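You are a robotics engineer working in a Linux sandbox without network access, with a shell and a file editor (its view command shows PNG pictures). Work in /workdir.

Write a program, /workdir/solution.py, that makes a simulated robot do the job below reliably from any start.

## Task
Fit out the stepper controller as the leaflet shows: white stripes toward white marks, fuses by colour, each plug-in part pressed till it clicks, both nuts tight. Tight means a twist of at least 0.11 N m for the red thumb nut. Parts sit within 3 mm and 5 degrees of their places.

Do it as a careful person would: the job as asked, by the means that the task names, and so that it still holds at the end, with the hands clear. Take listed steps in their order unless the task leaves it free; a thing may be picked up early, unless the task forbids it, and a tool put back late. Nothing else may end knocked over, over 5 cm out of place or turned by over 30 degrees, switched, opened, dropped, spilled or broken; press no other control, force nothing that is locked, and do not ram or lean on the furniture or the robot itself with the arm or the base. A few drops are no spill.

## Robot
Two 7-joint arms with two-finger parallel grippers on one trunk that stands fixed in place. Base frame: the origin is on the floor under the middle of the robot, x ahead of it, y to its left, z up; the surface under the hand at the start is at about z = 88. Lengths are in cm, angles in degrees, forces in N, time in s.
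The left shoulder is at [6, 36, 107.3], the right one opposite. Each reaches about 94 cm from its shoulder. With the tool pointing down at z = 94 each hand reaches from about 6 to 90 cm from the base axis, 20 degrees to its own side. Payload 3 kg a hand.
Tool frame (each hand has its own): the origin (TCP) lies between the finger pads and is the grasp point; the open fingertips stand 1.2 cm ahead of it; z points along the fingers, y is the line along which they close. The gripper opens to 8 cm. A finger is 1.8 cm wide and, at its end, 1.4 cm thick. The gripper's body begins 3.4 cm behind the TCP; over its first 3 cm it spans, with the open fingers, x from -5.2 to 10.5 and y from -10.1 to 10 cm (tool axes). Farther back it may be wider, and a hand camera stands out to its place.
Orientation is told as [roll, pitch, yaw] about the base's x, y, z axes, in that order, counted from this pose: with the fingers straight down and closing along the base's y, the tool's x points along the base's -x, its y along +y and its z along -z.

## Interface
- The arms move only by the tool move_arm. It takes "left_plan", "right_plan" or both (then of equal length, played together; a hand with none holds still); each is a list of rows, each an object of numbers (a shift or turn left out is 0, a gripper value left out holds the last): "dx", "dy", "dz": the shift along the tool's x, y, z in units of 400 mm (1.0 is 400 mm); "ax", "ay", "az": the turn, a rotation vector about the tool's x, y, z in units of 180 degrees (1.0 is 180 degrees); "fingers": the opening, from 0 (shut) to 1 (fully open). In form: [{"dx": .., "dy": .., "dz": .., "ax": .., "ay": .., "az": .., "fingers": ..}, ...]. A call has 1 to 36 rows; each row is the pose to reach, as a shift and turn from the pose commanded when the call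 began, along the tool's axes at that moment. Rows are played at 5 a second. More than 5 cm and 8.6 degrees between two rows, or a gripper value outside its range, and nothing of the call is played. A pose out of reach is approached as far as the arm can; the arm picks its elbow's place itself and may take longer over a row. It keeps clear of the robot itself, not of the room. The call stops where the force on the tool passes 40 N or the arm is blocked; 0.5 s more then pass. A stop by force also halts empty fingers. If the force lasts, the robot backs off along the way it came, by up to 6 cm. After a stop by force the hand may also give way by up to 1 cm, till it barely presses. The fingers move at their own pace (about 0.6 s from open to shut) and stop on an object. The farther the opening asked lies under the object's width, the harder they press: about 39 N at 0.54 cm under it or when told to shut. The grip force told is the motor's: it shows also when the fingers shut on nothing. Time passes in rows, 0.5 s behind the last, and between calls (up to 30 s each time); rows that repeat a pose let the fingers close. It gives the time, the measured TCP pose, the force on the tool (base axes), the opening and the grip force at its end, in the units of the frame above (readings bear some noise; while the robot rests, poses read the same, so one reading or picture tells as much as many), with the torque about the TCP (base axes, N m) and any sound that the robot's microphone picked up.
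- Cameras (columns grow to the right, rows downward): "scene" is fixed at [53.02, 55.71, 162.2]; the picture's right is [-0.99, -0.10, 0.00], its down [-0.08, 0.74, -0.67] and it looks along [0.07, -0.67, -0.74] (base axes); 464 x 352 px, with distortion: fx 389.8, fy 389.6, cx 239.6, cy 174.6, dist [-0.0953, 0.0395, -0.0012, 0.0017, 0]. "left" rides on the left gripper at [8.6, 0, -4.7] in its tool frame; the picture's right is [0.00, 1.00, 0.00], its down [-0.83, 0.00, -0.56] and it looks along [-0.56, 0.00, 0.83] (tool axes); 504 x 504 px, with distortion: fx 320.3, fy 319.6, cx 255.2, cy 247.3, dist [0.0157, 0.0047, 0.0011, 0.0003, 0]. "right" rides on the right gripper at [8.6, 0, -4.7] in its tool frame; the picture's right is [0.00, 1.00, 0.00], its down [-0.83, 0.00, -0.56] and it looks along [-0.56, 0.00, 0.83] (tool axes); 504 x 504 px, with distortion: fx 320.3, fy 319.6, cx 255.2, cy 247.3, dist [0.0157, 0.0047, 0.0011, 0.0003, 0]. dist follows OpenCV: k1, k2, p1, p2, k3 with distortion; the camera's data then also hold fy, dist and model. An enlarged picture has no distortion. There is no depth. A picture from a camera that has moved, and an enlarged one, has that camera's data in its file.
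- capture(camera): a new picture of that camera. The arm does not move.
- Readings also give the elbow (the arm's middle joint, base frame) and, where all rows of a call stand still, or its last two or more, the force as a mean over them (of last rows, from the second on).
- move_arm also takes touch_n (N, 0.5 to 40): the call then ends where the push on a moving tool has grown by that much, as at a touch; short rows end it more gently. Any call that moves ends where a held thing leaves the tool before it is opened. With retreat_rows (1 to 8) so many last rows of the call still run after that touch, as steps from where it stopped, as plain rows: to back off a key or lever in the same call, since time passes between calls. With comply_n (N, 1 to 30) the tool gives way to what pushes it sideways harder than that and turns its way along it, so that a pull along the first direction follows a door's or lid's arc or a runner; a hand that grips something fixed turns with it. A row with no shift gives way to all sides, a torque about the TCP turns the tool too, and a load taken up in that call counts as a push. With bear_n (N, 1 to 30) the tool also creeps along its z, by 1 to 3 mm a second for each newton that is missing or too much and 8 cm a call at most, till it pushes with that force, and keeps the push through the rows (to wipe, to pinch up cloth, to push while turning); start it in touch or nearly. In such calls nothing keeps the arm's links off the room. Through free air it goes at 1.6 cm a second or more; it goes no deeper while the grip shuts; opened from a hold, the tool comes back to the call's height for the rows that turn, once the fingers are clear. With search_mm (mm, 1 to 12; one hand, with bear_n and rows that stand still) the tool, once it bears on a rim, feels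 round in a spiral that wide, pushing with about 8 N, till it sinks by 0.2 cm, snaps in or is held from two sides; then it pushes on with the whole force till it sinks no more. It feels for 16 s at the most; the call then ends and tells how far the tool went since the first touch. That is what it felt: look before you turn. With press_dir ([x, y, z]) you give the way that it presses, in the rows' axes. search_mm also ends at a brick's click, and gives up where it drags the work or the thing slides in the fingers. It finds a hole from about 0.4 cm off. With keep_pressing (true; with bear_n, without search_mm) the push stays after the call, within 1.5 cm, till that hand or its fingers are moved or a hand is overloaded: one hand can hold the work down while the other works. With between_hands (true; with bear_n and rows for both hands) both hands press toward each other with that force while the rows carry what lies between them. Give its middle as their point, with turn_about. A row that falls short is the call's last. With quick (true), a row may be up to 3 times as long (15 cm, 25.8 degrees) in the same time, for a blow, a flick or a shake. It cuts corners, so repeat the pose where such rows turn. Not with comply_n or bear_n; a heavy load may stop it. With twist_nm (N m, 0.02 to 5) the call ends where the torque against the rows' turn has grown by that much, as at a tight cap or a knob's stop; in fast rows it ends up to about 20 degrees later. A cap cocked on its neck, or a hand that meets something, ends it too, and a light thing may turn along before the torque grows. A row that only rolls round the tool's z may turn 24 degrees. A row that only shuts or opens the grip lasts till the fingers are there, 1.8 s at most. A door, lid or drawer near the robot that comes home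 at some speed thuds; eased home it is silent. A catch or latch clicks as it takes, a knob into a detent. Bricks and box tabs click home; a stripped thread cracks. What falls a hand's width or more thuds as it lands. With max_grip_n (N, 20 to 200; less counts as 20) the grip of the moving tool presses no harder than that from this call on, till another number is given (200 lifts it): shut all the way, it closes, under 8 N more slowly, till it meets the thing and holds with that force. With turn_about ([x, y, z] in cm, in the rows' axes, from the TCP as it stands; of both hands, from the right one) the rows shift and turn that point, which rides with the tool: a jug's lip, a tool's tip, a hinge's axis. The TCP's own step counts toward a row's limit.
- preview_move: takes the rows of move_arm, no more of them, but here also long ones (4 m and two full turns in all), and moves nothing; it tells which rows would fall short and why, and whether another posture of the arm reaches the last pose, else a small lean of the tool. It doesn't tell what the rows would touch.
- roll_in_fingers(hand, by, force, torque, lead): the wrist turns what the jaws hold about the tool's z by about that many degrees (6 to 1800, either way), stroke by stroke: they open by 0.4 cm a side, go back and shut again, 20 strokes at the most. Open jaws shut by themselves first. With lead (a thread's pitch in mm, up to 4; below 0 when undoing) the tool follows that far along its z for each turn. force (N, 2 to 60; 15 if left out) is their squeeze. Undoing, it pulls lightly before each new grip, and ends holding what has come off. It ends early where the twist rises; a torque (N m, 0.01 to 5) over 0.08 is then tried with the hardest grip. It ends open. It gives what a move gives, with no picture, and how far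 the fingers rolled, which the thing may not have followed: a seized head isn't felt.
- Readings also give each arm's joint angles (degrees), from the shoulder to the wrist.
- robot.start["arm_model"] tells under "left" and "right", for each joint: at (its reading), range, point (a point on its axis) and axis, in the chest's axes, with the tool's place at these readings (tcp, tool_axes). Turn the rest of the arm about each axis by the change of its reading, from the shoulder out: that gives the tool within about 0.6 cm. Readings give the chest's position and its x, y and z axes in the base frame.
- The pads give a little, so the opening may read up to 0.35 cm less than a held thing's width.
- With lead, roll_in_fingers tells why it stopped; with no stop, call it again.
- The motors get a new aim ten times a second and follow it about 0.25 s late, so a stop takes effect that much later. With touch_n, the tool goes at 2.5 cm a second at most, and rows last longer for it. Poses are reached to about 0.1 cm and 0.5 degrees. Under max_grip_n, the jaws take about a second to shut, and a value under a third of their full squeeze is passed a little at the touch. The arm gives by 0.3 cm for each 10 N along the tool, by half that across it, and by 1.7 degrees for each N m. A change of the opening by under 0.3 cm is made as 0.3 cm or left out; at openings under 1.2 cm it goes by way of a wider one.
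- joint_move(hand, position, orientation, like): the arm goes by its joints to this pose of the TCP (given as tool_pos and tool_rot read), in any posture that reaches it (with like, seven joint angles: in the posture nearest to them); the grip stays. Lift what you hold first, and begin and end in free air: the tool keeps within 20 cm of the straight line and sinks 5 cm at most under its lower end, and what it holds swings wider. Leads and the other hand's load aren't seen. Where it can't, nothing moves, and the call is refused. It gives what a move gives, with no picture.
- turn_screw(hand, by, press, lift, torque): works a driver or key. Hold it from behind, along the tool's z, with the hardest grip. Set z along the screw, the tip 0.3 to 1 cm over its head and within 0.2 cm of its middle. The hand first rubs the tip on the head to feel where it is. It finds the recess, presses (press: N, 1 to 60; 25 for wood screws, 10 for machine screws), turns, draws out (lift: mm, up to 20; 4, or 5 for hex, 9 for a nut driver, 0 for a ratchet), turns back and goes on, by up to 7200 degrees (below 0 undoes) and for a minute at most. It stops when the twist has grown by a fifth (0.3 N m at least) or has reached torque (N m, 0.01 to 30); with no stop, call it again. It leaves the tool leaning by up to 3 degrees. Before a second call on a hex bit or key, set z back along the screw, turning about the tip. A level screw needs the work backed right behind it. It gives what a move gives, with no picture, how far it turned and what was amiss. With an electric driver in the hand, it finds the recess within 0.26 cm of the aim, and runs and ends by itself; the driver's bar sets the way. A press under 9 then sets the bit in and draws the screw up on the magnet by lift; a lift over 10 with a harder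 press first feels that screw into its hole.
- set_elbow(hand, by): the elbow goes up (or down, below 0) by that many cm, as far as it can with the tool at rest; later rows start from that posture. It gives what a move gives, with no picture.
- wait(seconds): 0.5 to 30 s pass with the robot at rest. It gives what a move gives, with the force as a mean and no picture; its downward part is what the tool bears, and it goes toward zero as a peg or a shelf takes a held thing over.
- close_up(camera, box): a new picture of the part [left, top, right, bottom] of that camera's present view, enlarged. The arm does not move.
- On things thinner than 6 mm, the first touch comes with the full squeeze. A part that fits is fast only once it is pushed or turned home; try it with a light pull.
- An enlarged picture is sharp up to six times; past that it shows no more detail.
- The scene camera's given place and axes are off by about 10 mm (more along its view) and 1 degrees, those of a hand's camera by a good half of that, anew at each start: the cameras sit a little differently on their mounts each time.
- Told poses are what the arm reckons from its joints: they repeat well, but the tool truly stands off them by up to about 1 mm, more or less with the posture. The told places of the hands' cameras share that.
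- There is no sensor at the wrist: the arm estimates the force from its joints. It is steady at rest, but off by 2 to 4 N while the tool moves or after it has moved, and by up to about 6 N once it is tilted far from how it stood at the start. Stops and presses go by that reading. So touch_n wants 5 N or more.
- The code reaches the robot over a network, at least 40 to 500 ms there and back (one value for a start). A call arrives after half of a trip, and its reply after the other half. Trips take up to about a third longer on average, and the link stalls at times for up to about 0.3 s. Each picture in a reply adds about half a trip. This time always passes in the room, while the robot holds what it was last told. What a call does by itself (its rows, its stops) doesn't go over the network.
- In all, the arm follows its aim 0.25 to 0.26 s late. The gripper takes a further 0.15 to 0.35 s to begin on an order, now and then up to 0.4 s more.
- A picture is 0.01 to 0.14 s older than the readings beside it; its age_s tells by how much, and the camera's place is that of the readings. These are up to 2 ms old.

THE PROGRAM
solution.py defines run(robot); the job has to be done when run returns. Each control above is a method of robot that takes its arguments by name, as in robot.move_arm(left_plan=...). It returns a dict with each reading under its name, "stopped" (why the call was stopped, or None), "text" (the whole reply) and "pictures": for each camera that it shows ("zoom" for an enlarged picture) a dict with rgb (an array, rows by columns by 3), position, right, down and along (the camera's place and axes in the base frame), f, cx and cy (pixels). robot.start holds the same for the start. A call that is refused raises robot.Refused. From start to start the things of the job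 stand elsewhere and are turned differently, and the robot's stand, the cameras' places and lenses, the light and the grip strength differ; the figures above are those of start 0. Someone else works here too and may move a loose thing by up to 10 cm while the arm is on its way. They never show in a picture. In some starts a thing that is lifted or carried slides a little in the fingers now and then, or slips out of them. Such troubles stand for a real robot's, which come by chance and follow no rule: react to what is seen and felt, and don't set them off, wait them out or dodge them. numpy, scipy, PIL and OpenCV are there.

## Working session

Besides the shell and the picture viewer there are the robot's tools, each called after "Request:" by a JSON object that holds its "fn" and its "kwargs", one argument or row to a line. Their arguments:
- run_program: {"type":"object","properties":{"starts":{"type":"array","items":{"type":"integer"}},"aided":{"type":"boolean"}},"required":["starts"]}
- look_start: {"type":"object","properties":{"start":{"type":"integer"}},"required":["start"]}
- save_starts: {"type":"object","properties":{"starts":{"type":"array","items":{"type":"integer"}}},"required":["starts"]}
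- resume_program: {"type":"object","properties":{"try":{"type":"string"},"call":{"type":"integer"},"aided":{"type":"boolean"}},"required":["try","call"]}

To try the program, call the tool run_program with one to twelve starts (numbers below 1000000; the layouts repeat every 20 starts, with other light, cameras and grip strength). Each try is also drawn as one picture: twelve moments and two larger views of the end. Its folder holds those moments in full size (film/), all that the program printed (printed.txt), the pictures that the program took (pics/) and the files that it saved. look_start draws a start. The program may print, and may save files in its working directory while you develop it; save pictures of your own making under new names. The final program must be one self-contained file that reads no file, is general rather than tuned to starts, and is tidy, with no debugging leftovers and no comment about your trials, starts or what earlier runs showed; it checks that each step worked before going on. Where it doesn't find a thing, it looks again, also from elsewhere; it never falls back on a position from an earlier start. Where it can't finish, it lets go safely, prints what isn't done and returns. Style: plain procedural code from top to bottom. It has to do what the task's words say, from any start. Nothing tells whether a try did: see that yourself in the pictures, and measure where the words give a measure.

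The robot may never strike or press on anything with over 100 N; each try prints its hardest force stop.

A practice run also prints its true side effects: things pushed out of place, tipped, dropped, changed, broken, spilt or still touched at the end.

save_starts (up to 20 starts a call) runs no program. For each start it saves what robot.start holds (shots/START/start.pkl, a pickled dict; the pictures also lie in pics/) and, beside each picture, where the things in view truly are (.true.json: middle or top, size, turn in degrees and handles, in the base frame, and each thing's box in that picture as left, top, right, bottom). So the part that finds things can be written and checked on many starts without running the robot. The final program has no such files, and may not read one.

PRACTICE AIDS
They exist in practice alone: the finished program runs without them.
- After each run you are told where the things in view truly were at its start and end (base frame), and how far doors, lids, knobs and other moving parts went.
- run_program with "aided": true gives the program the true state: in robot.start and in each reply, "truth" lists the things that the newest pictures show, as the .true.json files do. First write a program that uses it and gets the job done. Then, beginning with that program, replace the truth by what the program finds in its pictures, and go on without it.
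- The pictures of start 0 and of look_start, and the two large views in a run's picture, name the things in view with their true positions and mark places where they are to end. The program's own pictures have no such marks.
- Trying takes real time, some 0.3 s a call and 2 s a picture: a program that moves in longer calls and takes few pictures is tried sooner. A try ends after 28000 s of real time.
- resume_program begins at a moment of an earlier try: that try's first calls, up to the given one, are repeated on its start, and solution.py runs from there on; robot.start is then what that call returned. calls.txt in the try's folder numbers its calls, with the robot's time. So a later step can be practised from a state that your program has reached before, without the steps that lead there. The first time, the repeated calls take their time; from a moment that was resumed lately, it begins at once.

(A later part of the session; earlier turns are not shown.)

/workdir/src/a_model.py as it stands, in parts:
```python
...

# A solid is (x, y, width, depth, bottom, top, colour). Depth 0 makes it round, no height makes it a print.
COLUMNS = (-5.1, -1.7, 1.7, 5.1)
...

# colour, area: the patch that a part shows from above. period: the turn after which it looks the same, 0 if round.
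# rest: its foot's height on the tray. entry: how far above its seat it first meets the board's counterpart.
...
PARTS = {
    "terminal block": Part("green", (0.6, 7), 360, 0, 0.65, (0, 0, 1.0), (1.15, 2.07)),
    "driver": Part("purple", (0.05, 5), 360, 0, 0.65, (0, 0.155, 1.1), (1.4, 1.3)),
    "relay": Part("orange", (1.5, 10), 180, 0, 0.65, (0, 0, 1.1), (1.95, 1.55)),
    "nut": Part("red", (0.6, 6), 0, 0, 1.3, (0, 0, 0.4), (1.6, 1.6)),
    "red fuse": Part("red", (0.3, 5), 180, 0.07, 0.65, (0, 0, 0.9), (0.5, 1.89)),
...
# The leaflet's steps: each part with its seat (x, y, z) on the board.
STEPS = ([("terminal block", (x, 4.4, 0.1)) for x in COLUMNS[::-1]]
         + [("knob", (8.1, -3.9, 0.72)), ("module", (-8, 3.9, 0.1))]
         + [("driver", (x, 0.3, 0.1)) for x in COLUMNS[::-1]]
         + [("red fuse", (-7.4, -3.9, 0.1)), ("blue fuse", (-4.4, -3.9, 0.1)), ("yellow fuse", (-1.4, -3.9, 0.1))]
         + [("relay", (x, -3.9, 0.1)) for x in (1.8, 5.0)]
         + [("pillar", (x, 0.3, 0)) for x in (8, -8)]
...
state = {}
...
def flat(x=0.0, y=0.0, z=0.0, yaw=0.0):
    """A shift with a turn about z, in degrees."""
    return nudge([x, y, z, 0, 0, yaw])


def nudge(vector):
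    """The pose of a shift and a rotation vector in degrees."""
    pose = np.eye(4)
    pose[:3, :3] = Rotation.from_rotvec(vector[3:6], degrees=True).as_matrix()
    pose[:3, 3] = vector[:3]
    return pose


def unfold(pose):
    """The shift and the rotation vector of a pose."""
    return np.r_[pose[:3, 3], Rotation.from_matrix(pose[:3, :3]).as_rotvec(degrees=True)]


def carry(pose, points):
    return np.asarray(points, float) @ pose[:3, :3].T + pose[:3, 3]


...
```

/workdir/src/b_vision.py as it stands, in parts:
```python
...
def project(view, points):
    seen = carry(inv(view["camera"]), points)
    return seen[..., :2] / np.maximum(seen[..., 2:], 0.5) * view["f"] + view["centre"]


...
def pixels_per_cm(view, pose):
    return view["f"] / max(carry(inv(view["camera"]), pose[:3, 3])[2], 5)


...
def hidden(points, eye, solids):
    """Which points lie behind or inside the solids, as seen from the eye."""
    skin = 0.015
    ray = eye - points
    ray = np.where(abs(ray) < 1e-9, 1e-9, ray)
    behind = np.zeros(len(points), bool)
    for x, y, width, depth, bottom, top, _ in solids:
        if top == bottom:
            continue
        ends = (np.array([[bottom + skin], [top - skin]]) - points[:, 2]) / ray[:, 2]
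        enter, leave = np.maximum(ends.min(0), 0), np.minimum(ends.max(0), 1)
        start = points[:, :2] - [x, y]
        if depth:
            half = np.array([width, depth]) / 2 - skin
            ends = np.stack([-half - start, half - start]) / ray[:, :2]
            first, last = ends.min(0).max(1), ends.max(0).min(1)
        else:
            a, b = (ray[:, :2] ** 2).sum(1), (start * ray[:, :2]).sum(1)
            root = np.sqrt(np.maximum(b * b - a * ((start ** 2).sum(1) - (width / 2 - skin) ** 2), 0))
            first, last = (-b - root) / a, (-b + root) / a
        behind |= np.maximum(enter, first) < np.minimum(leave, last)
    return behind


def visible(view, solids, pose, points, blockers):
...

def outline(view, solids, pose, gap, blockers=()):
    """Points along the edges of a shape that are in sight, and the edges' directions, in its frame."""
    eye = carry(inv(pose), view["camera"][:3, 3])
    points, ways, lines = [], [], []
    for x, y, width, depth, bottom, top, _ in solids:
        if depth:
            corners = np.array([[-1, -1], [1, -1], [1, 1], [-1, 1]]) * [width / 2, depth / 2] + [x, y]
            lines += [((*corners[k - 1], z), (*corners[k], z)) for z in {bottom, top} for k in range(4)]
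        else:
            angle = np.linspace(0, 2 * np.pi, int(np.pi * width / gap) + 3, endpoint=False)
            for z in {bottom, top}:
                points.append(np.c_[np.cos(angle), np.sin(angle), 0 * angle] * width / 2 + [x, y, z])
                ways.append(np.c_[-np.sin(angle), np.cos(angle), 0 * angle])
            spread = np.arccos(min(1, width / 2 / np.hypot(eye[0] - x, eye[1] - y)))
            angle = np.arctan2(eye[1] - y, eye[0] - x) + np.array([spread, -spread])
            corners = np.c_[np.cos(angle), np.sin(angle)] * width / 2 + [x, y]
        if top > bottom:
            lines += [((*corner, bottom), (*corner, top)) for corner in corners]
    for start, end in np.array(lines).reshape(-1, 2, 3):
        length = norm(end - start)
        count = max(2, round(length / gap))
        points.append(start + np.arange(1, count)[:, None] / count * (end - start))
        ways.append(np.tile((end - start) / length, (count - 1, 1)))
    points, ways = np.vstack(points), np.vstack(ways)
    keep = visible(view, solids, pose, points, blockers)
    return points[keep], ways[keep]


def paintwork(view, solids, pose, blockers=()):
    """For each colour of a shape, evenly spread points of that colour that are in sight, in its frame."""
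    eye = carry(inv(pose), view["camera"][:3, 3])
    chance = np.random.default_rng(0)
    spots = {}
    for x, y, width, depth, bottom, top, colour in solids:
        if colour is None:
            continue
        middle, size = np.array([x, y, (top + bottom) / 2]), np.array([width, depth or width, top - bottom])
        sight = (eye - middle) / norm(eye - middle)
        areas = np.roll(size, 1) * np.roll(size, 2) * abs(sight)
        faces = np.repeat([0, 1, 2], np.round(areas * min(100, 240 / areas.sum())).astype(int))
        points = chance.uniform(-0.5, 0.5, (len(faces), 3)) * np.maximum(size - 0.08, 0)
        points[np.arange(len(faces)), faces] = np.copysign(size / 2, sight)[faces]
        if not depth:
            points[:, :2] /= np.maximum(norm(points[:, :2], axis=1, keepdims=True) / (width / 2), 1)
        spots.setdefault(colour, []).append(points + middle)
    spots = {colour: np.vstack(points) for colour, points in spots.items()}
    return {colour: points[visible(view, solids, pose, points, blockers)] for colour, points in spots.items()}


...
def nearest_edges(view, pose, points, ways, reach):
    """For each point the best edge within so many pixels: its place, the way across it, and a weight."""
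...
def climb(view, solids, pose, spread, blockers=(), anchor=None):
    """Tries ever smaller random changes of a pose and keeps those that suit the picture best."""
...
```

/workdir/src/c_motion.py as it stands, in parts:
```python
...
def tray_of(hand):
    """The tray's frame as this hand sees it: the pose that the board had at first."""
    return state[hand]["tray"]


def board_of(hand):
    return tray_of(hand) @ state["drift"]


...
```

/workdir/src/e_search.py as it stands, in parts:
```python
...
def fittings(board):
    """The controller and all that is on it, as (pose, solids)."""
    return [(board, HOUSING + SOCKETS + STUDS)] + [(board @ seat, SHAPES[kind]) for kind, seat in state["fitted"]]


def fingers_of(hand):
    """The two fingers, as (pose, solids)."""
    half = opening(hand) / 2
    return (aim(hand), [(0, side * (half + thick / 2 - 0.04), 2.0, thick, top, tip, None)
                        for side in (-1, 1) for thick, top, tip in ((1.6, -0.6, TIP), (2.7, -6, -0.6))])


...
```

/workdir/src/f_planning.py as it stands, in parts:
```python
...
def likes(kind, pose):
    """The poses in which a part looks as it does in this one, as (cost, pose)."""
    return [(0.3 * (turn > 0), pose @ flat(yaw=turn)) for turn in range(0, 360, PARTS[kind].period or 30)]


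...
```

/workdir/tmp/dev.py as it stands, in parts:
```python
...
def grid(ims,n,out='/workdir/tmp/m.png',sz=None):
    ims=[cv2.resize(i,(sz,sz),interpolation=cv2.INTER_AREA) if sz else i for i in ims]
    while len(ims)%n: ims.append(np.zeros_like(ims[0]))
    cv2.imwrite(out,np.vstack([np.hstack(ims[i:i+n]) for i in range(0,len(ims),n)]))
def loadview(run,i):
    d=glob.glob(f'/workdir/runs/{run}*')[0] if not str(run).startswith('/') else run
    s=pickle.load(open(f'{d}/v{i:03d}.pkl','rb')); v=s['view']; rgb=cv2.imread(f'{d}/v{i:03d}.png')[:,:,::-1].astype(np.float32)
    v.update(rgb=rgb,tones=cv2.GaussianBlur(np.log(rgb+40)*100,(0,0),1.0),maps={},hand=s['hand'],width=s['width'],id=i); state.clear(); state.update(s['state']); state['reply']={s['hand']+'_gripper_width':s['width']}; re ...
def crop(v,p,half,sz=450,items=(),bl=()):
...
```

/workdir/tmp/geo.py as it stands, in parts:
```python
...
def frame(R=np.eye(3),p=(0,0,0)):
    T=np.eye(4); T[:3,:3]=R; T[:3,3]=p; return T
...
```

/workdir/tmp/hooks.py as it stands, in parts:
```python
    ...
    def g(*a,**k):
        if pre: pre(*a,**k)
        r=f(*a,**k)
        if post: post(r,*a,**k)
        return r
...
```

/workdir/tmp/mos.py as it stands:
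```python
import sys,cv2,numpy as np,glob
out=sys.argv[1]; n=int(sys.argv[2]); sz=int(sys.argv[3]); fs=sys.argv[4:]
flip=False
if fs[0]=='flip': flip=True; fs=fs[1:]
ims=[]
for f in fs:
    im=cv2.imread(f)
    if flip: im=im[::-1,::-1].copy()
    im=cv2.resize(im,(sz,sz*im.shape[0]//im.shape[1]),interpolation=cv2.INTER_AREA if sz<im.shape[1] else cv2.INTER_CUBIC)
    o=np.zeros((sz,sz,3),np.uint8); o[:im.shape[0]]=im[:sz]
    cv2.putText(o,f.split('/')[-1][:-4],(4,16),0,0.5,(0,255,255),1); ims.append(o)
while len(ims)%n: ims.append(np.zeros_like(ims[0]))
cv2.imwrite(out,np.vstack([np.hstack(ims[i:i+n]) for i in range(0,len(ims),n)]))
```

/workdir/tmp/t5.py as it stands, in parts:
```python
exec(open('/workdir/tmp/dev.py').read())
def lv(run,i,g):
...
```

```bash
cd /workdir && for r in 014_start2 014_start3; do echo "#### $r"; grep -n "CAL" runs/$r/printed.txt | cut -c1-200; awk '/plan/{f=1} f' runs/$r/printed.txt | sed -e 's/  */ /g' | cut -c1-260 | head -42; done
```

```text
#### 014_start2
1:[v001] [v002] [v003] [v004] [v005] [v006] [v007]   CAL right (0.26,0.15,-0.26|0.2,0.3,-0.3) (62.43,2.06,94.18|0.0,0.0,-86.5) t=37
2:[v008] [v009] [v010] [v011] [v012] [v013]   CAL left (-0.24,0.30,-1.48|0.2,0.3,-0.1) (62.29,2.08,94.16|0.0,0.0,-86.4) t=71
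 plan left hold (0.00,0.00,2.10|0.0,0.0,0.0) from (18.00,-4.69,-3.67|-0.0,0.0,0.1) to (-7.40,-3.90,0.10|0.0,0.0,0.0)
[v024] m red fuse 0.93 (18.04,-4.67,-3.72|0.0,0.0,0.2)
[v025] held 0.54 (-0.02,0.00,-0.01|0.0,-0.0,-0.0) 0.68 (-0.13,0.00,0.10|-0.0,2.0,-0.0) board 0.58 (-0.00,0.00,0.03|0.1,-0.0,0.0)
[v026] 
 probe red fuse x -0.24:-0.27/0.61 -0.16:-0.15/0.57 -0.08:-0.14/0.57 0:0.06/0.45 0.08:0.07/0.49 0.16:0.16/0.57 0.24:0.26/0.59
 probe red fuse y -0.24:-0.23/0.62 -0.16:-0.23/0.61 -0.08:-0.08/0.50 0:-0.10/0.53 0.08:0.03/0.54 0.16:0.11/0.53 0.24:0.23/0.53
 dither (0.14, 0.1) [0.15 0.32 0.63] -> [-0. 0.31 0.55] [-4.74 -0.5 3.4 ]
 dither (-0.14, -0.1) [ 0.04 -0.04 0.6 ] -> [ 0.03 -0.13 -0.02] [-0.57 -1.07 4.7 ]
 press 10 [ 0.03 -0.13 -0.02] [-1.78 -2.79 10.6 ] False
 press 15 [ 0.03 -0.13 -0.02] [-2.55 -3.95 14.7 ] False
 press 20 [ 0.03 -0.13 -0.02] [-1.42 -5.12 20.5 ] False
 press 25 [ 0.04 -0.13 -0.02] [-1.01 -3.34 24.9 ] False
 press 30 [ 0.04 -0.13 -0.03] [-3.8 -6.28 32.7 ] False
 c108 move l bear_n=30 search_mm=3 [-7.56 -4.67 2.1 ] F [0.5, -3.1, 8.3] Tz 0.05 w 0.43 | the left tool went since the first touch: [-0.66, 0.18, -0.11]
 after [-0.19 -0.77 -0.12] [3.13 0.31 8.3 ]
 c109 move l bear_n=3 [-7.7 -4.67 2.1 ] F [0.6, -0.9, 2.8] Tz 0.0 w 0.43 | 
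 eased [-0.32 -0.77 -0.12] [0.94 0.54 2.8 ]
[v027] board 0.36 (-0.04,0.35,-0.02|0.1,-0.2,-1.4)
 plan left hold (0.00,0.25,2.30|0.0,0.0,0.0) from (-27.23,5.36,-3.68|0.0,0.0,-0.1) to (-7.95,4.44,0.10|0.0,0.0,-1.4)
[v028] m module 0.81 (-27.31,5.44,-3.65|0.0,0.0,0.3)
[v029] held 0.41 (-0.06,0.00,-0.04|-0.0,0.0,0.0) 0.41 (-0.03,0.00,-0.06|-0.0,0.9,-0.0) board 0.57 (-0.07,0.36,0.02|0.0,-0.1,-2.0)
[v030] 
 probe module x -0.24:-0.11/0.72 -0.16:-0.11/0.72 -0.08:-0.12/0.72 0:-0.11/0.70 0.08:-0.10/0.65 0.16:-0.08/0.65 0.24:0.11/0.65
 probe module y -0.24:-0.14/0.67 -0.16:-0.41/0.69 -0.08:-0.18/0.67 0:-0.05/0.66 0.08:0.07/0.67 0.16:0.08/0.67 0.24:0.17/0.70
 dither (0.14, 0.1) [0.04 0.18 0.7 ] -> [-0.14 0.25 0.72] [ 1.64 -2.35 2.2 ]
 dither (-0.14, -0.1) [-0.28 0.11 0.73] -> [-0.12 0.09 0.66] [1.86 1.95 4.1 ]
 press 10 [-0.13 0.11 0.56] [ 0.17 -1.21 11.2 ] False
 press 15 [-0.11 0.08 0.48] [-1.21 -0.47 15.6 ] False
 press 20 [-0.1 0.08 0.34] [ 0.46 2.19 19. ] False
 press 25 [-0.1 0.08 0.34] [-0.38 0.61 24.4 ] False
 press 30 [-0.07 0.06 0.16] [ 0.96 2.27 28.1 ] True
 after [-0.07 0.06 0.16] [ 0.96 2.27 28.1 ]
 c177 move l bear_n=3 [-8. 4.77 2.62] F [6.4, -4.5, 2.4] Tz 0.04 w 1.88 | 
 eased [-0.13 -0.01 0.17] [4.68 6.27 2.4 ]
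[v031] board 0.56 (0.02,0.33,0.01|0.0,-0.1,-2.2)
 plan left hold (0.00,0.15,2.30|0.0,0.0,0.0) from (-22.64,-4.71,-3.75|-0.0,-0.0,0.2) to (1.73,0.56,0.10|0.0,0.0,-2.2)
[v032] m driver 0.77 (-22.73,-4.66,-3.65|0.0,-0.0,0.6)
[v033] held 0.64 (-0.17,0.02,-0.06|0.0,0.1,-0.0) 0.72 (0.10,0.01,-0.34|0.0,-0.1,-0.0) board 0.66 (0.04,0.33,0.01|0.0,-0.1,-2.2)
[v034] 
 probe driver x -0.24:-0.23/0.41 -0.16:-0.16/0.77 -0.08:-0.17/0.78 0:-0.16/0.79 0.08:-0.14/0.80 0.16:0.62/0.86 0.24:0.33/0.86
 probe driver y -0.24:-0.15/0.78 -0.16:-0.14/0.78 -0.08:-0.15/0.79 0:-0.02/0.36 0.08:0.00/0.71 0.16:0.03/0.72 0.24:0.47/0.82
 dither (0.14, 0.1) [0.13 0.18 0.82] -> [0.06 0.04 0.36] [-3.21 -0.52 3.9 ]
#### 014_start3
1:[v001] [v002] [v003] [v004] [v005] [v006] [v007]   CAL right (0.17,0.03,0.94|0.2,-0.5,0.6) (62.55,5.22,94.23|0.0,0.0,-87.8) t=37
2:[v008] [v009] [v010] [v011] [v012] [v013]   CAL left (0.09,0.40,0.83|-0.1,-0.2,0.3) (62.70,5.17,94.16|0.0,0.0,-88.0) t=71
 plan left hold (0.00,0.00,2.10|0.0,0.0,0.0) from (18.02,-4.71,-3.66|0.0,0.0,-0.3) to (-7.40,-3.90,0.10|0.0,0.0,0.0)
[v024] m red fuse 0.92 (18.03,-4.65,-3.69|0.0,0.0,0.5)
[v025] held 0.47 (-0.03,0.01,-0.01|0.0,-0.0,-0.0) 0.61 (-0.25,0.02,0.18|-0.0,-0.1,-0.0) board 0.58 (0.00,0.01,0.02|0.0,0.1,0.0)
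[v026] 
 probe red fuse x -0.24:-0.18/0.60 -0.16:-0.18/0.60 -0.08:-0.15/0.58 0:0.02/0.59 0.08:0.09/0.62 0.16:0.15/0.57 0.24:0.26/0.60
 probe red fuse y -0.24:-0.05/0.58 -0.16:-0.11/0.61 -0.08:-0.17/0.60 0:-0.18/0.59 0.08:0.11/0.61 0.16:0.20/0.62 0.24:0.22/0.62
 dither (0.14, 0.1) [0.08 0.07 0.6 ] -> [ 0.11 -0.05 0.53] [ 0.41 -2.42 3.3 ]
 dither (-0.14, -0.1) [-0.12 0.07 0.57] -> [-0.09 -0.02 0.53] [ 0.99 -6.04 4.4 ]
 press 10 [-0.08 -0.02 0.51] [ 0.13 -7.51 8.6 ] False
 press 15 [-0.08 -0.03 0.51] [ 0.19 -6.01 16.2 ] False
 press 20 [-0.03 -0.02 0.47] [ 1.8 -5.67 19.7 ] False
 press 25 [-0.02 -0.06 0.02] [ 1.34 -1.75 24.5 ] True
 after [-0.02 -0.06 0.02] [ 1.34 -1.75 24.5 ]
 c107 move l bear_n=3 [-7.39 -3.95 2.26] F [3.2, -5.6, 2.7] Tz -0.15 w 0.42 | 
 eased [-0.02 -0.05 0.02] [5.71 3. 2.7 ]
[v027] board 0.62 (-0.01,-0.02,0.02|-0.0,0.0,0.1)
 plan left hold (0.00,0.25,2.30|0.0,0.0,0.0) from (-27.22,5.35,-3.74|0.0,0.0,-0.0) to (-8.02,3.86,0.10|0.0,0.0,0.1)
[v028] m module 0.79 (-27.27,5.36,-3.69|0.0,0.0,0.3)
[v029] held 0.38 (0.01,0.01,-0.01|0.0,0.0,-0.0) 0.40 (0.06,0.01,-0.08|0.1,-1.2,-0.2) board 0.56 (-0.02,-0.00,0.03|-0.0,0.1,0.1)
[v030] 
 probe module x -0.24:-0.09/0.66 -0.16:-0.09/0.66 -0.08:-0.10/0.65 0:-0.10/0.65 0.08:-0.09/0.65 0.16:-0.06/0.62 0.24:0.08/0.62
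 probe module y -0.24:-0.30/0.69 -0.16:-0.21/0.68 -0.08:-0.02/0.63 0:0.00/0.61 0.08:0.02/0.60 0.16:0.11/0.60 0.24:0.20/0.62
 dither (0.14, 0.1) [0.01 0.21 0.61] -> [0.02 0.23 0.61] [-1.38 -4.75 3.7 ]
 dither (-0.14, -0.1) [0. 0. 0.67] -> [0.01 0.04 0.62] [1.75 1.44 3.1 ]
 press 10 [0.01 0.04 0.62] [ 0.57 -0.72 10.2 ] False
 press 15 [0.01 0.04 0.61] [-0.28 0.51 15. ] False
 press 20 [0.02 0.08 0.52] [ 0.21 3.09 20.2 ] False
 press 25 [0.03 0.09 0.48] [-0.34 1.71 25. ] False
 press 30 [0.08 0.11 0.44] [ 0.75 4.17 29.6 ] False
 c175 move l bear_n=30 search_mm=3 [-7.97 4.18 2.51] F [-2.4, -1.7, -1.3] Tz -0.21 w 1.88 | stopped in row 3 (left hand): it sank and bears again, or is held from two sides the left tool went since the first touch: [-0.03, 0.0, -0.38] heard: snap
 after [0.06 0.06 0.06] [ 1.61 -2.46 -1.3 ]
 c176 move l bear_n=3 [-7.97 4.18 2.51] F [-3.2, -0.5, 3.9] Tz -0.22 w 1.88 | 
 eased [0.06 0.06 0.06] [ 0.38 -3.22 3.9 ]
[v031] board 0.55 (0.11,0.04,0.04|-0.0,-0.0,-0.5)
 plan left hold (0.00,0.15,2.30|0.0,0.0,0.0) from (-22.62,-4.75,-3.72|-0.0,-0.0,0.5) to (1.81,0.33,0.10|0.0,0.0,-0.5)
[v032] m driver 0.77 (-22.66,-4.73,-3.67|0.0,0.0,0.5)
[v033] held 0.86 (0.01,0.02,-0.07|0.0,-0.0,0.0) 0.86 (0.09,0.01,-0.12|0.0,0.1,-0.0) board 0.71 (0.08,0.05,0.04|-0.0,0.1,-0.5)
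[v034] 
 probe driver x -0.24:-0.24/0.65 -0.16:-0.08/0.51 -0.08:-0.11/0.53 0:0.00/0.15 0.08:0.07/0.55 0.16:0.11/0.59 0.24:0.15/0.60
 probe driver y -0.24:-0.24/0.61 -0.16:-0.18/0.63 -0.08:0.01/0.17 0:-0.05/0.51 0.08:0.05/0.49 0.16:0.12/0.58 0.24:0.29/0.64
 dither (0.14, 0.1) [0.12 0.1 0.57] -> [0.03 0.06 0.15] [-2.57 -2.43 4.5 ]
 dither (-0.14, -0.1) [-0.02 -0.02 0.48] -> [-0.01 0.01 0.14] [-0.32 -0.69 5.3 ]
```

View /workdir/runs/014_start2/film.png

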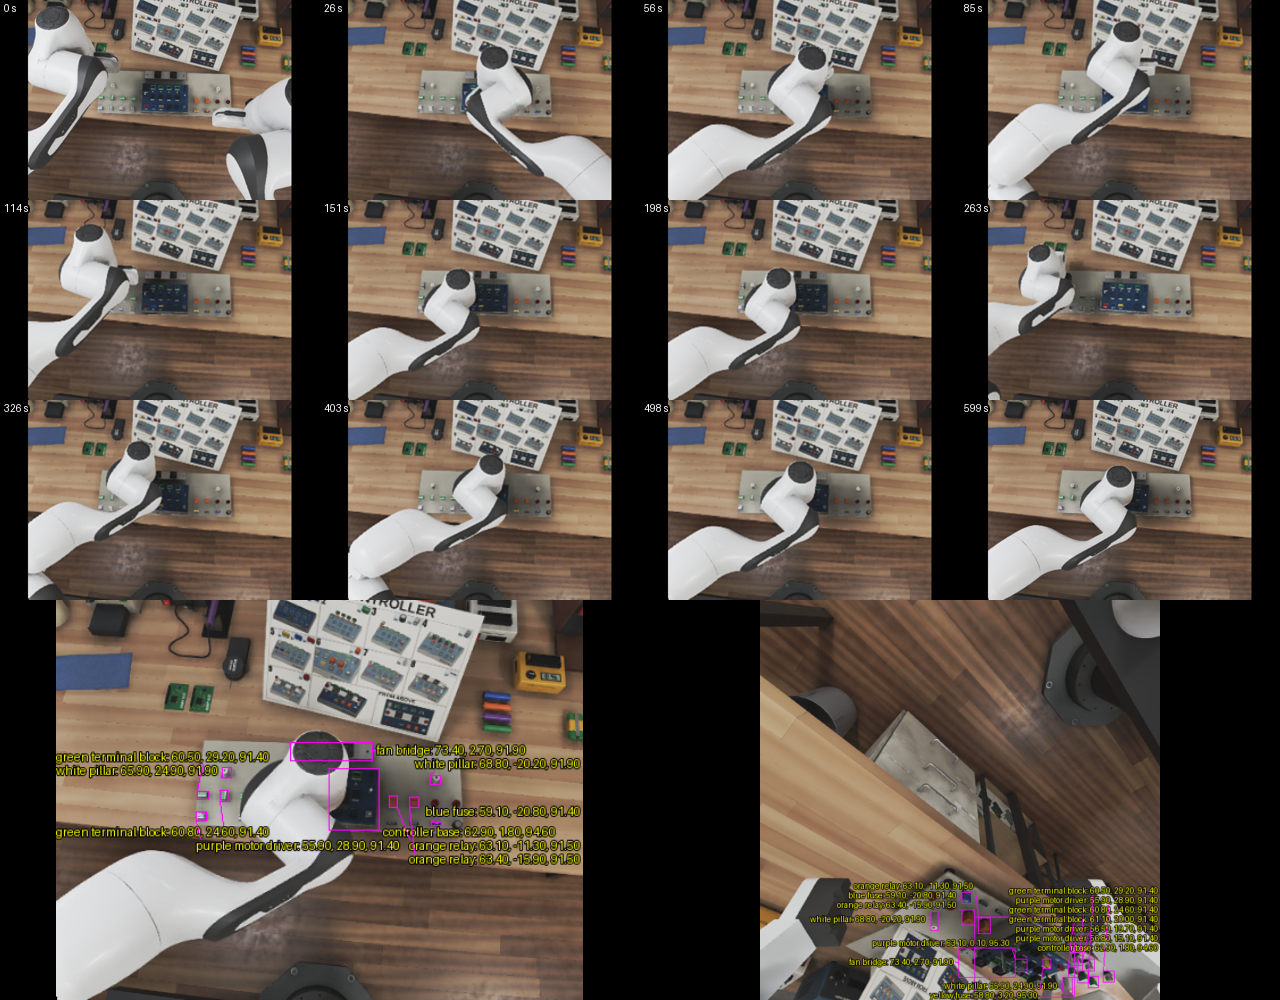

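```bash
cd /workdir && rm -f tmp/m.png && python3 tmp/mos.py tmp/m.png 3 460 runs/014_start2/v026.png runs/014_start2/v027.png runs/014_start2/v030.png runs/014_start2/v034.png runs/014_start3/v030.png runs/014_start3/v038.png
```

```text
(no output)
```

View /workdir/tmp/m.png

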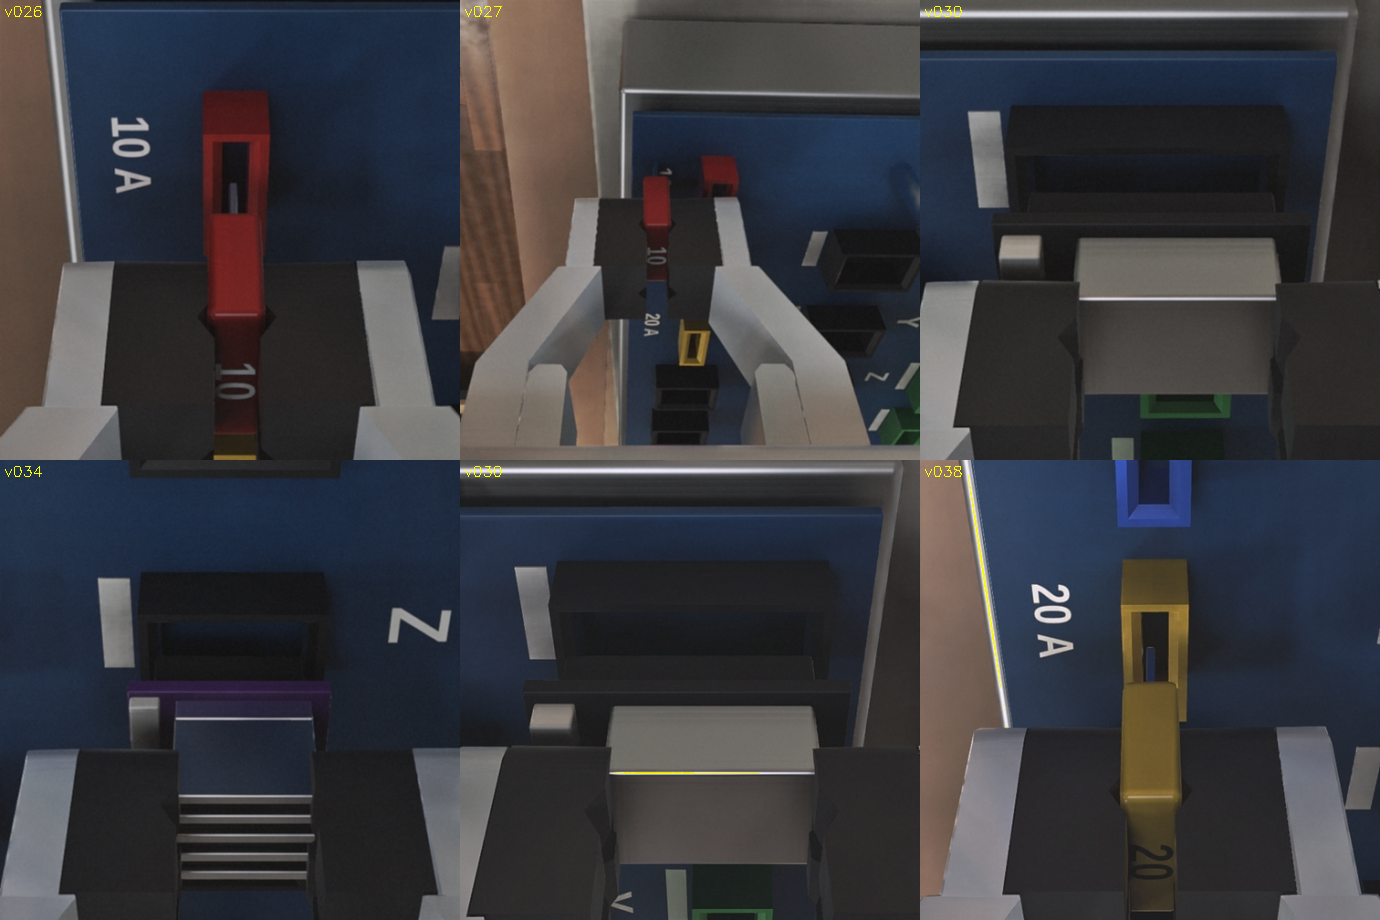

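```bash
cd /workdir && python3 - <<'E'
p='src/a_model.py'; s=open(p).read()
a=s.index('# A solid is'); b=s.index('# colour, area:')
s=s[:a]+'''# A box, or with depth 0 a cylinder; with no height it is a print. radius rounds its edges.
Solid = namedtuple("Solid", "x y width depth bottom top colour radius", defaults=(None, 0))

COLUMNS = (5.1, 1.7, -1.7, -5.1)
FUSES = {"red": -7.4, "blue": -4.4, "yellow": -1.4}
STUDS = [Solid(x, 0.3, 0.49, 0, 0, 4.5) for x in (-8, 8)]
SOCKETS = ([Solid(x, 4.4, 2.08, 1.18, 0, 0.7, "green") for x in COLUMNS]
           + [Solid(x, 0.3, 1.58, 2.08, 0, 0.7) for x in COLUMNS]
           + [Solid(x, -3.9, 1.93, 0.72, 0, 0.7, shade) for shade, x in FUSES.items()]
           + [Solid(x, -3.9, 1.58, 1.98, 0, 0.7) for x in (1.8, 5.0)]
           + [Solid(-8, 3.9, 1.68, 3.08, 0, 0.7), Solid(8.1, -3.9, 1.29, 1.29, 0, 0.68), Solid(8.1, -3.9, 0.6, 0, 0.68, 1.75)])
MARKS = ([Solid(x, 3.55, 1.82, 0.32, 0, 0, "white") for x in COLUMNS]
         + [Solid(x, -1.05, 1.42, 0.37, 0, 0, "white") for x in COLUMNS]
         + [Solid(-8, 2.05, 1.52, 0.37, 0, 0, "white")])
BOARD = MARKS + SOCKETS + STUDS + [Solid(8.2, y, 0.8, 0, 0, 0.6) for y in (3.5, 4.9)]
TRAY_X, TRAY_Y, TRAY_Z, TABLE_Z = 28.7, (-6.45, 13.0), -3.75, -6.15
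HOUSING = [Solid(0, 0, 19.6, 12.4, TRAY_Z, 0)]
TRAY = [Solid(0, sum(TRAY_Y) / 2, 2 * TRAY_X, TRAY_Y[1] - TRAY_Y[0], TABLE_Z, TRAY_Z)]

# Each colour's hue in degrees, and the least saturation that counts.
HUES = {"red": (1, 0.2), "orange": (20, 0.2), "yellow": (50, 0.2), "green": (131, 0.14), "board": (213, 0.2),
        "blue": (225, 0.2), "purple": (267, 0.11)}

SHAPES = {
    "terminal block": [Solid(0, 0, 1.6, 0.7, 0, 0.6), Solid(0, 0, 2.07, 1.14, 0.6, 1.9, "green", 0.05),
                       Solid(0, -0.44, 1.91, 0.25, 1.9, 1.9, "white")]
                      + [Solid(x, 0.08, 0.345, 0, 1.9, 1.9) for x in (-0.75, -0.25, 0.25, 0.75)],
    "driver": [Solid(0, 0, 1.08, 1.58, 0, 0.6), Solid(0, 0, 1.55, 2.1, 0.6, 0.76, "purple"),
               Solid(0, 0.155, 1.3, 1.4, 0.76, 0.95), Solid(0, -0.87, 1.4, 0.3, 0.76, 0.9, "white")]
              + [Solid(x * 0.295, 0.155, 0.12, 1.4, 0.95, 1.95) for x in range(-2, 3)],
    "module": [Solid(0, 0, 1.2, 2.6, 0, 0.6), Solid(0, 0, 1.8, 3.15, 0.6, 0.76, "dark"),
               Solid(0, 0.25, 1.46, 1.96, 0.76, 1.52), Solid(0, -1.28, 1.5, 0.4, 0.76, 1.0, "white")],
    "knob": [Solid(0, 0, 1.8, 0, 0, 1.5, "dark"), Solid(0, 0, 1.59, 0, 1.5, 1.6), Solid(0, 0, 1.31, 0, 1.6, 1.6)],
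    "relay": [Solid(0, 0, 1.1, 1.5, 0, 0.6), Solid(0, 0, 1.55, 1.95, 0.6, 2.14, "orange", 0.06)],
    "pillar": [Solid(0, 0, 1.4, 0, 0, 3.0, "pale"), Solid(0, 0, 0.65, 0, 3.0, 3.0)],
    "nut": [Solid(0, 0, 1.2, 0, 0, 0.3), Solid(0, 0, 1.6, 0, 0.3, 1.2, "red"), Solid(0, 0, 0.64, 0, 1.2, 1.2)],
    "bridge": [Solid(0, 0, 18, 3.41, 0, 0.3)]
              + [Solid(x, 0, 2.99, 2.99, 0.3, 1.28, "dark") for x in (-3.4, 3.4)]
              + [Solid(x, 0, 2.78, 0, 1.28, 1.28) for x in (-3.4, 3.4)]
              + [Solid(x, 0, 0.58, 0, 0.3, 0.3) for x in (-8, 8)],
    **{shade + " fuse": [Solid(0, 0, 1.89, 0.5, 0.6, 1.8, shade, 0.06)] for shade in FUSES},
}

'''+s[b:]
s=s.replace('COLUMNS[::-1]','COLUMNS').replace('''         + [("red fuse", (-7.4, -3.9, 0.1)), ("blue fuse", (-4.4, -3.9, 0.1)), ("yellow fuse", (-1.4, -3.9, 0.1))]
''','''         + [(shade + " fuse", (x, -3.9, 0.1)) for shade, x in FUSES.items()]
''')
open(p,'w').write(s)
p='src/b_vision.py'; s=open(p).read()
s=s.replace('for x, y, width, depth, bottom, top, _ in solids:\n        if top == bottom','for x, y, width, depth, bottom, top, *_ in solids:\n        if top == bottom')
s=s.replace('for x, y, width, depth, bottom, top, colour in solids','for x, y, width, depth, bottom, top, colour, _ in solids')
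a=s.index('def outline'); b=s.index('def paintwork')
s=s[:a]+'''def edges_of(solid, eye, gap):
    """Points along a solid's edges, each with the normals of the two faces that meet there."""
    size = np.array([solid.width, solid.depth or solid.width, solid.top - solid.bottom])
    middle = np.array([solid.x, solid.y, (solid.top + solid.bottom) / 2])
    x, y, z = np.eye(3)
    lids = (z, -z) if size[2] else (z,)
    edges = []
    if solid.depth:
        pairs = [(wall, lid) for wall in (x, y, -x, -y) for lid in lids] + [(a, b) for a in (x, -x) for b in (y, -y)]
        lines = [(middle + (a + b) * size / 2, a, b) for a, b in pairs]
    else:
        angle = np.linspace(0, 2 * np.pi, int(np.pi * solid.width / gap) + 3, endpoint=False)
        walls = np.c_[np.cos(angle), np.sin(angle), 0 * angle]
        edges += [np.broadcast_arrays(middle + (walls + lid) * size / 2, walls, lid) for lid in lids]
        spread = np.degrees(np.arccos(min(1, solid.width / 2 / norm((eye - middle)[:2]))))
        toward = np.degrees(np.arctan2(eye[1] - solid.y, eye[0] - solid.x))
        turns = [flat(yaw=toward + side * spread)[:3, :3] for side in (-1, 1)]
        lines = [(middle + turn @ x * size / 2, turn @ (x + y) * 0.7071, turn @ (x - y) * 0.7071) for turn in turns]
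    for centre, a, b in lines:
        along = abs(np.cross(a, b)) * size
        count = round(norm(along) / gap) if norm(along) < gap / 2 else max(2, round(norm(along) / gap))
        edges.append(np.broadcast_arrays(centre + (np.arange(1, count) / max(count, 1) - 0.5)[:, None] * along, a, b))
    return np.concatenate(edges, 1)


def rounding(points, first, second, eye):
    """Where an edge seems to lie if it is rounded, as a shift for each cm of radius."""
    facing = np.stack([((eye - points) * face).sum(1, keepdims=True) for face in (first, second)])
    bulge = np.where(facing.prod(0) < 0, abs(facing[1]) * first + abs(facing[0]) * second, first + second)
    return bulge / norm(bulge, axis=1, keepdims=True) - first - second


def outline(view, solids, pose, gap, blockers=()):
    """Points along the edges of a shape that are in sight, and the edges' directions, in its frame."""
    eye = carry(inv(pose), view["camera"][:3, 3])
    edges = [edges_of(solid, eye, gap) for solid in solids]
    radii = np.repeat([solid.radius for solid in solids], [part.shape[1] for part in edges])[:, None]
    points, first, second = np.concatenate(edges, 1)
    keep = visible(view, solids, pose, points, blockers)
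    return (points + radii * rounding(points, first, second, eye))[keep], np.cross(first, second)[keep]


'''+s[b:]
open(p,'w').write(s)
p='src/e_search.py'; s=open(p).read()
s=s.replace('[(0, side * (half + thick / 2 - 0.04), 2.0, thick, top, tip, None)','[Solid(0, side * (half + thick / 2 - 0.04), 2.0, thick, top, tip)')
open(p,'w').write(s)
p='src/f_planning.py'; s=open(p).read()
s=s.replace('bottom, top, _ in solids','bottom, top, *_ in solids')
open(p,'w').write(s)
E
cat > tmp/bundle.py <<'E'
exec(open('/workdir/tmp/dev.py').read())
import re
def instances(runs):
    out=[]
    for run in runs:
        t=open(f'/workdir/runs/{run}/printed.txt').read()
        for m in re.finditer(r'\[v(\d+)\] m ([a-z ]+) ([\d.]+) \(([^|]*)\|([^)]*)\)\n(?:    c.*\n)*\[v(\d+)\] held',t):
            out.append((run,int(m[1]),int(m[6]),m[2],np.r_[eval(m[4]),eval(m[5])]))
    return out
def setup(inst):
    run,i,j,kind,u=inst
    a=loadview(run,i); h=a['hand']; seen=tray_of(h)@nudge(u); fa=[fingers_of(h)]+fittings(board_of(h)); tray=tray_of(h)
    b=loadview(run,j); fb=[fingers_of(h)]; held=state[h]['held']
    seen=min((p for _,p in likes(kind,seen)),key=lambda p:norm(unfold(inv(a['tool'])@p@inv(held))[3:]))
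    T=b['tool']@inv(seen@inv(held))
    for v in(a,b): v.pop('rgb') if 0 else None
    return dict(name=f'{run} {i} {h[0]}',kind=kind,views=(a,b),bl=(fa,fb),seen=seen,T=T,z0=tray[2,3]+TRAY_Z+PARTS[kind].rest)
def raw(solids,ref,eye,gap):
    P=[];W=[];Q=[]
    for s,r in zip(solids,ref):
        p,a,b=edges_of(r,eye,gap)
        sr=np.array([r.width,r.depth or r.width,max(r.top-r.bottom,1e-9)]); ss=np.array([s.width,s.depth or s.width,s.top-s.bottom])
        Q.append(p); q=(p-[r.x,r.y,(r.top+r.bottom)/2])/sr*ss+[s.x,s.y,(s.top+s.bottom)/2]
        P.append(q+s.radius*rounding(q,a,b,eye)); W.append(np.cross(a,b))
    return np.vstack(P),np.vstack(W),np.vstack(Q)
def bundle(items,make,d0,sd,show=False,slide_sd=0.01):
    n=len(items); nd=len(d0); d0=np.array(d0,float); x=np.r_[d0,np.zeros(9*n)]
    def poses(it,u):
        p=it['seen']@flat(*u[:4]); return p,it['T']@p@nudge([u[6],u[4],u[7],0,u[8],u[5]])
    for k,it in enumerate(items):
        p=poses(it,np.zeros(9))[1]; q=climb(it['views'][1],make(it['kind'],d0),p,np.array([.05,.07,.05,0,0,0]),it['bl'][1],p); x[nd+9*k+4]=unfold(inv(p)@q)[1]
    for rnd,reach in enumerate((.09,.07,.05,.04,.04)):
        C=[]
        for k,it in enumerate(items):
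            ref=make(it['kind'],x[:nd]); c=[]
            for v,bl,p in zip(it['views'],it['bl'],poses(it,x[nd+9*k:nd+9*k+9])):
                eye=carry(inv(p),v['camera'][:3,3]); P,W,Q=raw(ref,ref,eye,.08); keep=visible(v,ref,p,Q,bl); sc=pixels_per_cm(v,p)
                tg,nm,w=nearest_edges(v,p,P[keep],W[keep],max(2,reach*sc)); c.append((eye,keep,tg,nm,w/(0.012*sc)*np.sqrt(40/keep.sum()),max(2,reach*sc)))
            C.append((ref,c))
        def res1(k,d,u,cache={}):
            it=items[k]; ref,c=C[k]; so=make(it['kind'],d); r=[]
            for vi,(v,p,(eye,keep,tg,nm,w,re_)) in enumerate(zip(it['views'],poses(it,u),c)):
                key=(rnd,k,vi,d.tobytes())
                if key not in cache: cache[key]=raw(so,ref,eye,.08)[0][keep]
                a=((project(v,carry(p,cache[key]))-tg)*nm).sum(1); r.append(re_/3*np.sign(a)*np.sqrt(np.log1p((3*a/re_)**2))*w)
            return np.concatenate(r+[[(it['seen'][2,3]+u[2]-it['z0'])/.06,u[5]/1,u[6]/slide_sd,u[7]/slide_sd,u[8]/slide_sd/20]])
        for gn in range(3):
            H=np.zeros((len(x),)*2); g=np.zeros(len(x)); H[:nd,:nd]+=np.diag(1/np.square(sd)); g[:nd]+=(x[:nd]-d0)/np.square(sd); cost=[]
            for k in range(n):
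                idx=np.r_[:nd,nd+9*k:nd+9*k+9]; y=x[idx]; r0=res1(k,y[:nd],y[nd:]); cost.append(r0@r0)
                J=np.stack([(res1(k,(y+e)[:nd],(y+e)[nd:])-r0)/1e-4 for e in np.eye(len(y))*1e-4],1)
                H[np.ix_(idx,idx)]+=J.T@J; g[idx]+=J.T@r0
            x=x-np.linalg.solve(H+1e-6*np.eye(len(x)),g)
    print('dims',x[:nd],'+-',np.sqrt(np.diag(inv(H+1e-6*np.eye(len(x))))[:nd]))
    ims=[]
    for k,it in enumerate(items):
        u=x[nd+9*k:nd+9*k+9]; print('  ',it['name'],it['kind'],'dxyz',u[:3].round(2),'z-z0 %.2f'%(it['seen'][2,3]+u[2]-it['z0']),'y %.2f'%u[4],'cost %.0f'%cost[k])
        if k<3:
            for v,bl,p in zip(it['views'],it['bl'],poses(it,u)): ims.append(crop(v,carry(p,[0,0,1]),1.9,450,[(make(it['kind'],x[:nd]),p)],bl))
    if show: grid(ims,3)
    return x
E
cat > tmp/t7.py <<'E'
exec(open('/workdir/tmp/bundle.py').read())
I=instances(['013_start0','013_start11','014_start2','014_start3'])
its=[setup(i) for i in I if 'fuse' in i[3]]
bundle(its,lambda k,d:[Solid(0,0,d[0],d[1],d[2],d[3],k.split()[0],d[4]),Solid(0,0,d[5],d[6],d[7],d[2])],[1.9,.5,.6,1.8,.06,1.4,.08,0],[.1,.1,.1,.1,.05,.1,.03,.1],True)
its=[setup(i) for i in I if 'relay' in i[3]]
bundle(its,lambda k,d:[Solid(0,0,1.1,1.5,d[5],d[2]),Solid(0,0,d[0],d[1],d[2],d[3],'orange',d[4])],[1.55,1.95,.6,2.14,.06,0],[.1,.1,.1,.1,.05,.001])
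E
rm -f tmp/m.png; time python3 tmp/t7.py
```

```text
dims [ 1.815  0.517  0.593  1.805 -0.024  1.449  0.082 -0.003] +- [0.007 0.002 0.021 0.02  0.005 0.084 0.002 0.043]
   013_start0 77 r red fuse dxyz [0.01 0.01 0.01] z-z0 -0.05 y -0.11 cost 31
   013_start0 79 r blue fuse dxyz [0.03 0.03 0.06] z-z0 0.02 y -0.09 cost 37
   013_start0 81 r yellow fuse dxyz [0.1  0.01 0.12] z-z0 0.04 y -0.11 cost 37
   013_start11 77 r red fuse dxyz [0.01 0.01 0.01] z-z0 0.03 y -0.02 cost 20
   013_start11 79 l blue fuse dxyz [-0.03  0.01  0.02] z-z0 -0.00 y 0.01 cost 20
   013_start11 81 r yellow fuse dxyz [-0.    0.01  0.  ] z-z0 -0.05 y -0.03 cost 34
   014_start2 24 l red fuse dxyz [-0.06 -0.    0.03] z-z0 -0.01 y 0.02 cost 32
   014_start2 36 l yellow fuse dxyz [-0.07 -0.01  0.07] z-z0 -0.01 y 0.01 cost 29
   014_start3 24 l red fuse dxyz [-0.03 -0.    0.01] z-z0 0.00 y 0.01 cost 24
   014_start3 36 l yellow fuse dxyz [-0.13  0.    0.13] z-z0 0.02 y -0.01 cost 29
dims [ 1.544  1.935  0.594  2.101  0.028 -0.   ] +- [0.013 0.005 0.008 0.008 0.021 0.001]
   013_start0 83 r relay dxyz [ 0.07 -0.    0.1 ] z-z0 0.03 y -0.08 cost 42
   013_start0 85 r relay dxyz [ 0.04 -0.    0.07] z-z0 0.01 y -0.08 cost 35
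   013_start11 83 r relay dxyz [0.03 0.   0.04] z-z0 -0.03 y -0.00 cost 23
   013_start11 88 r relay dxyz [ 0.   -0.    0.01] z-z0 -0.08 y 0.00 cost 31
real	0m16.429s
user	0m15.493s
sys	0m1.980s
```

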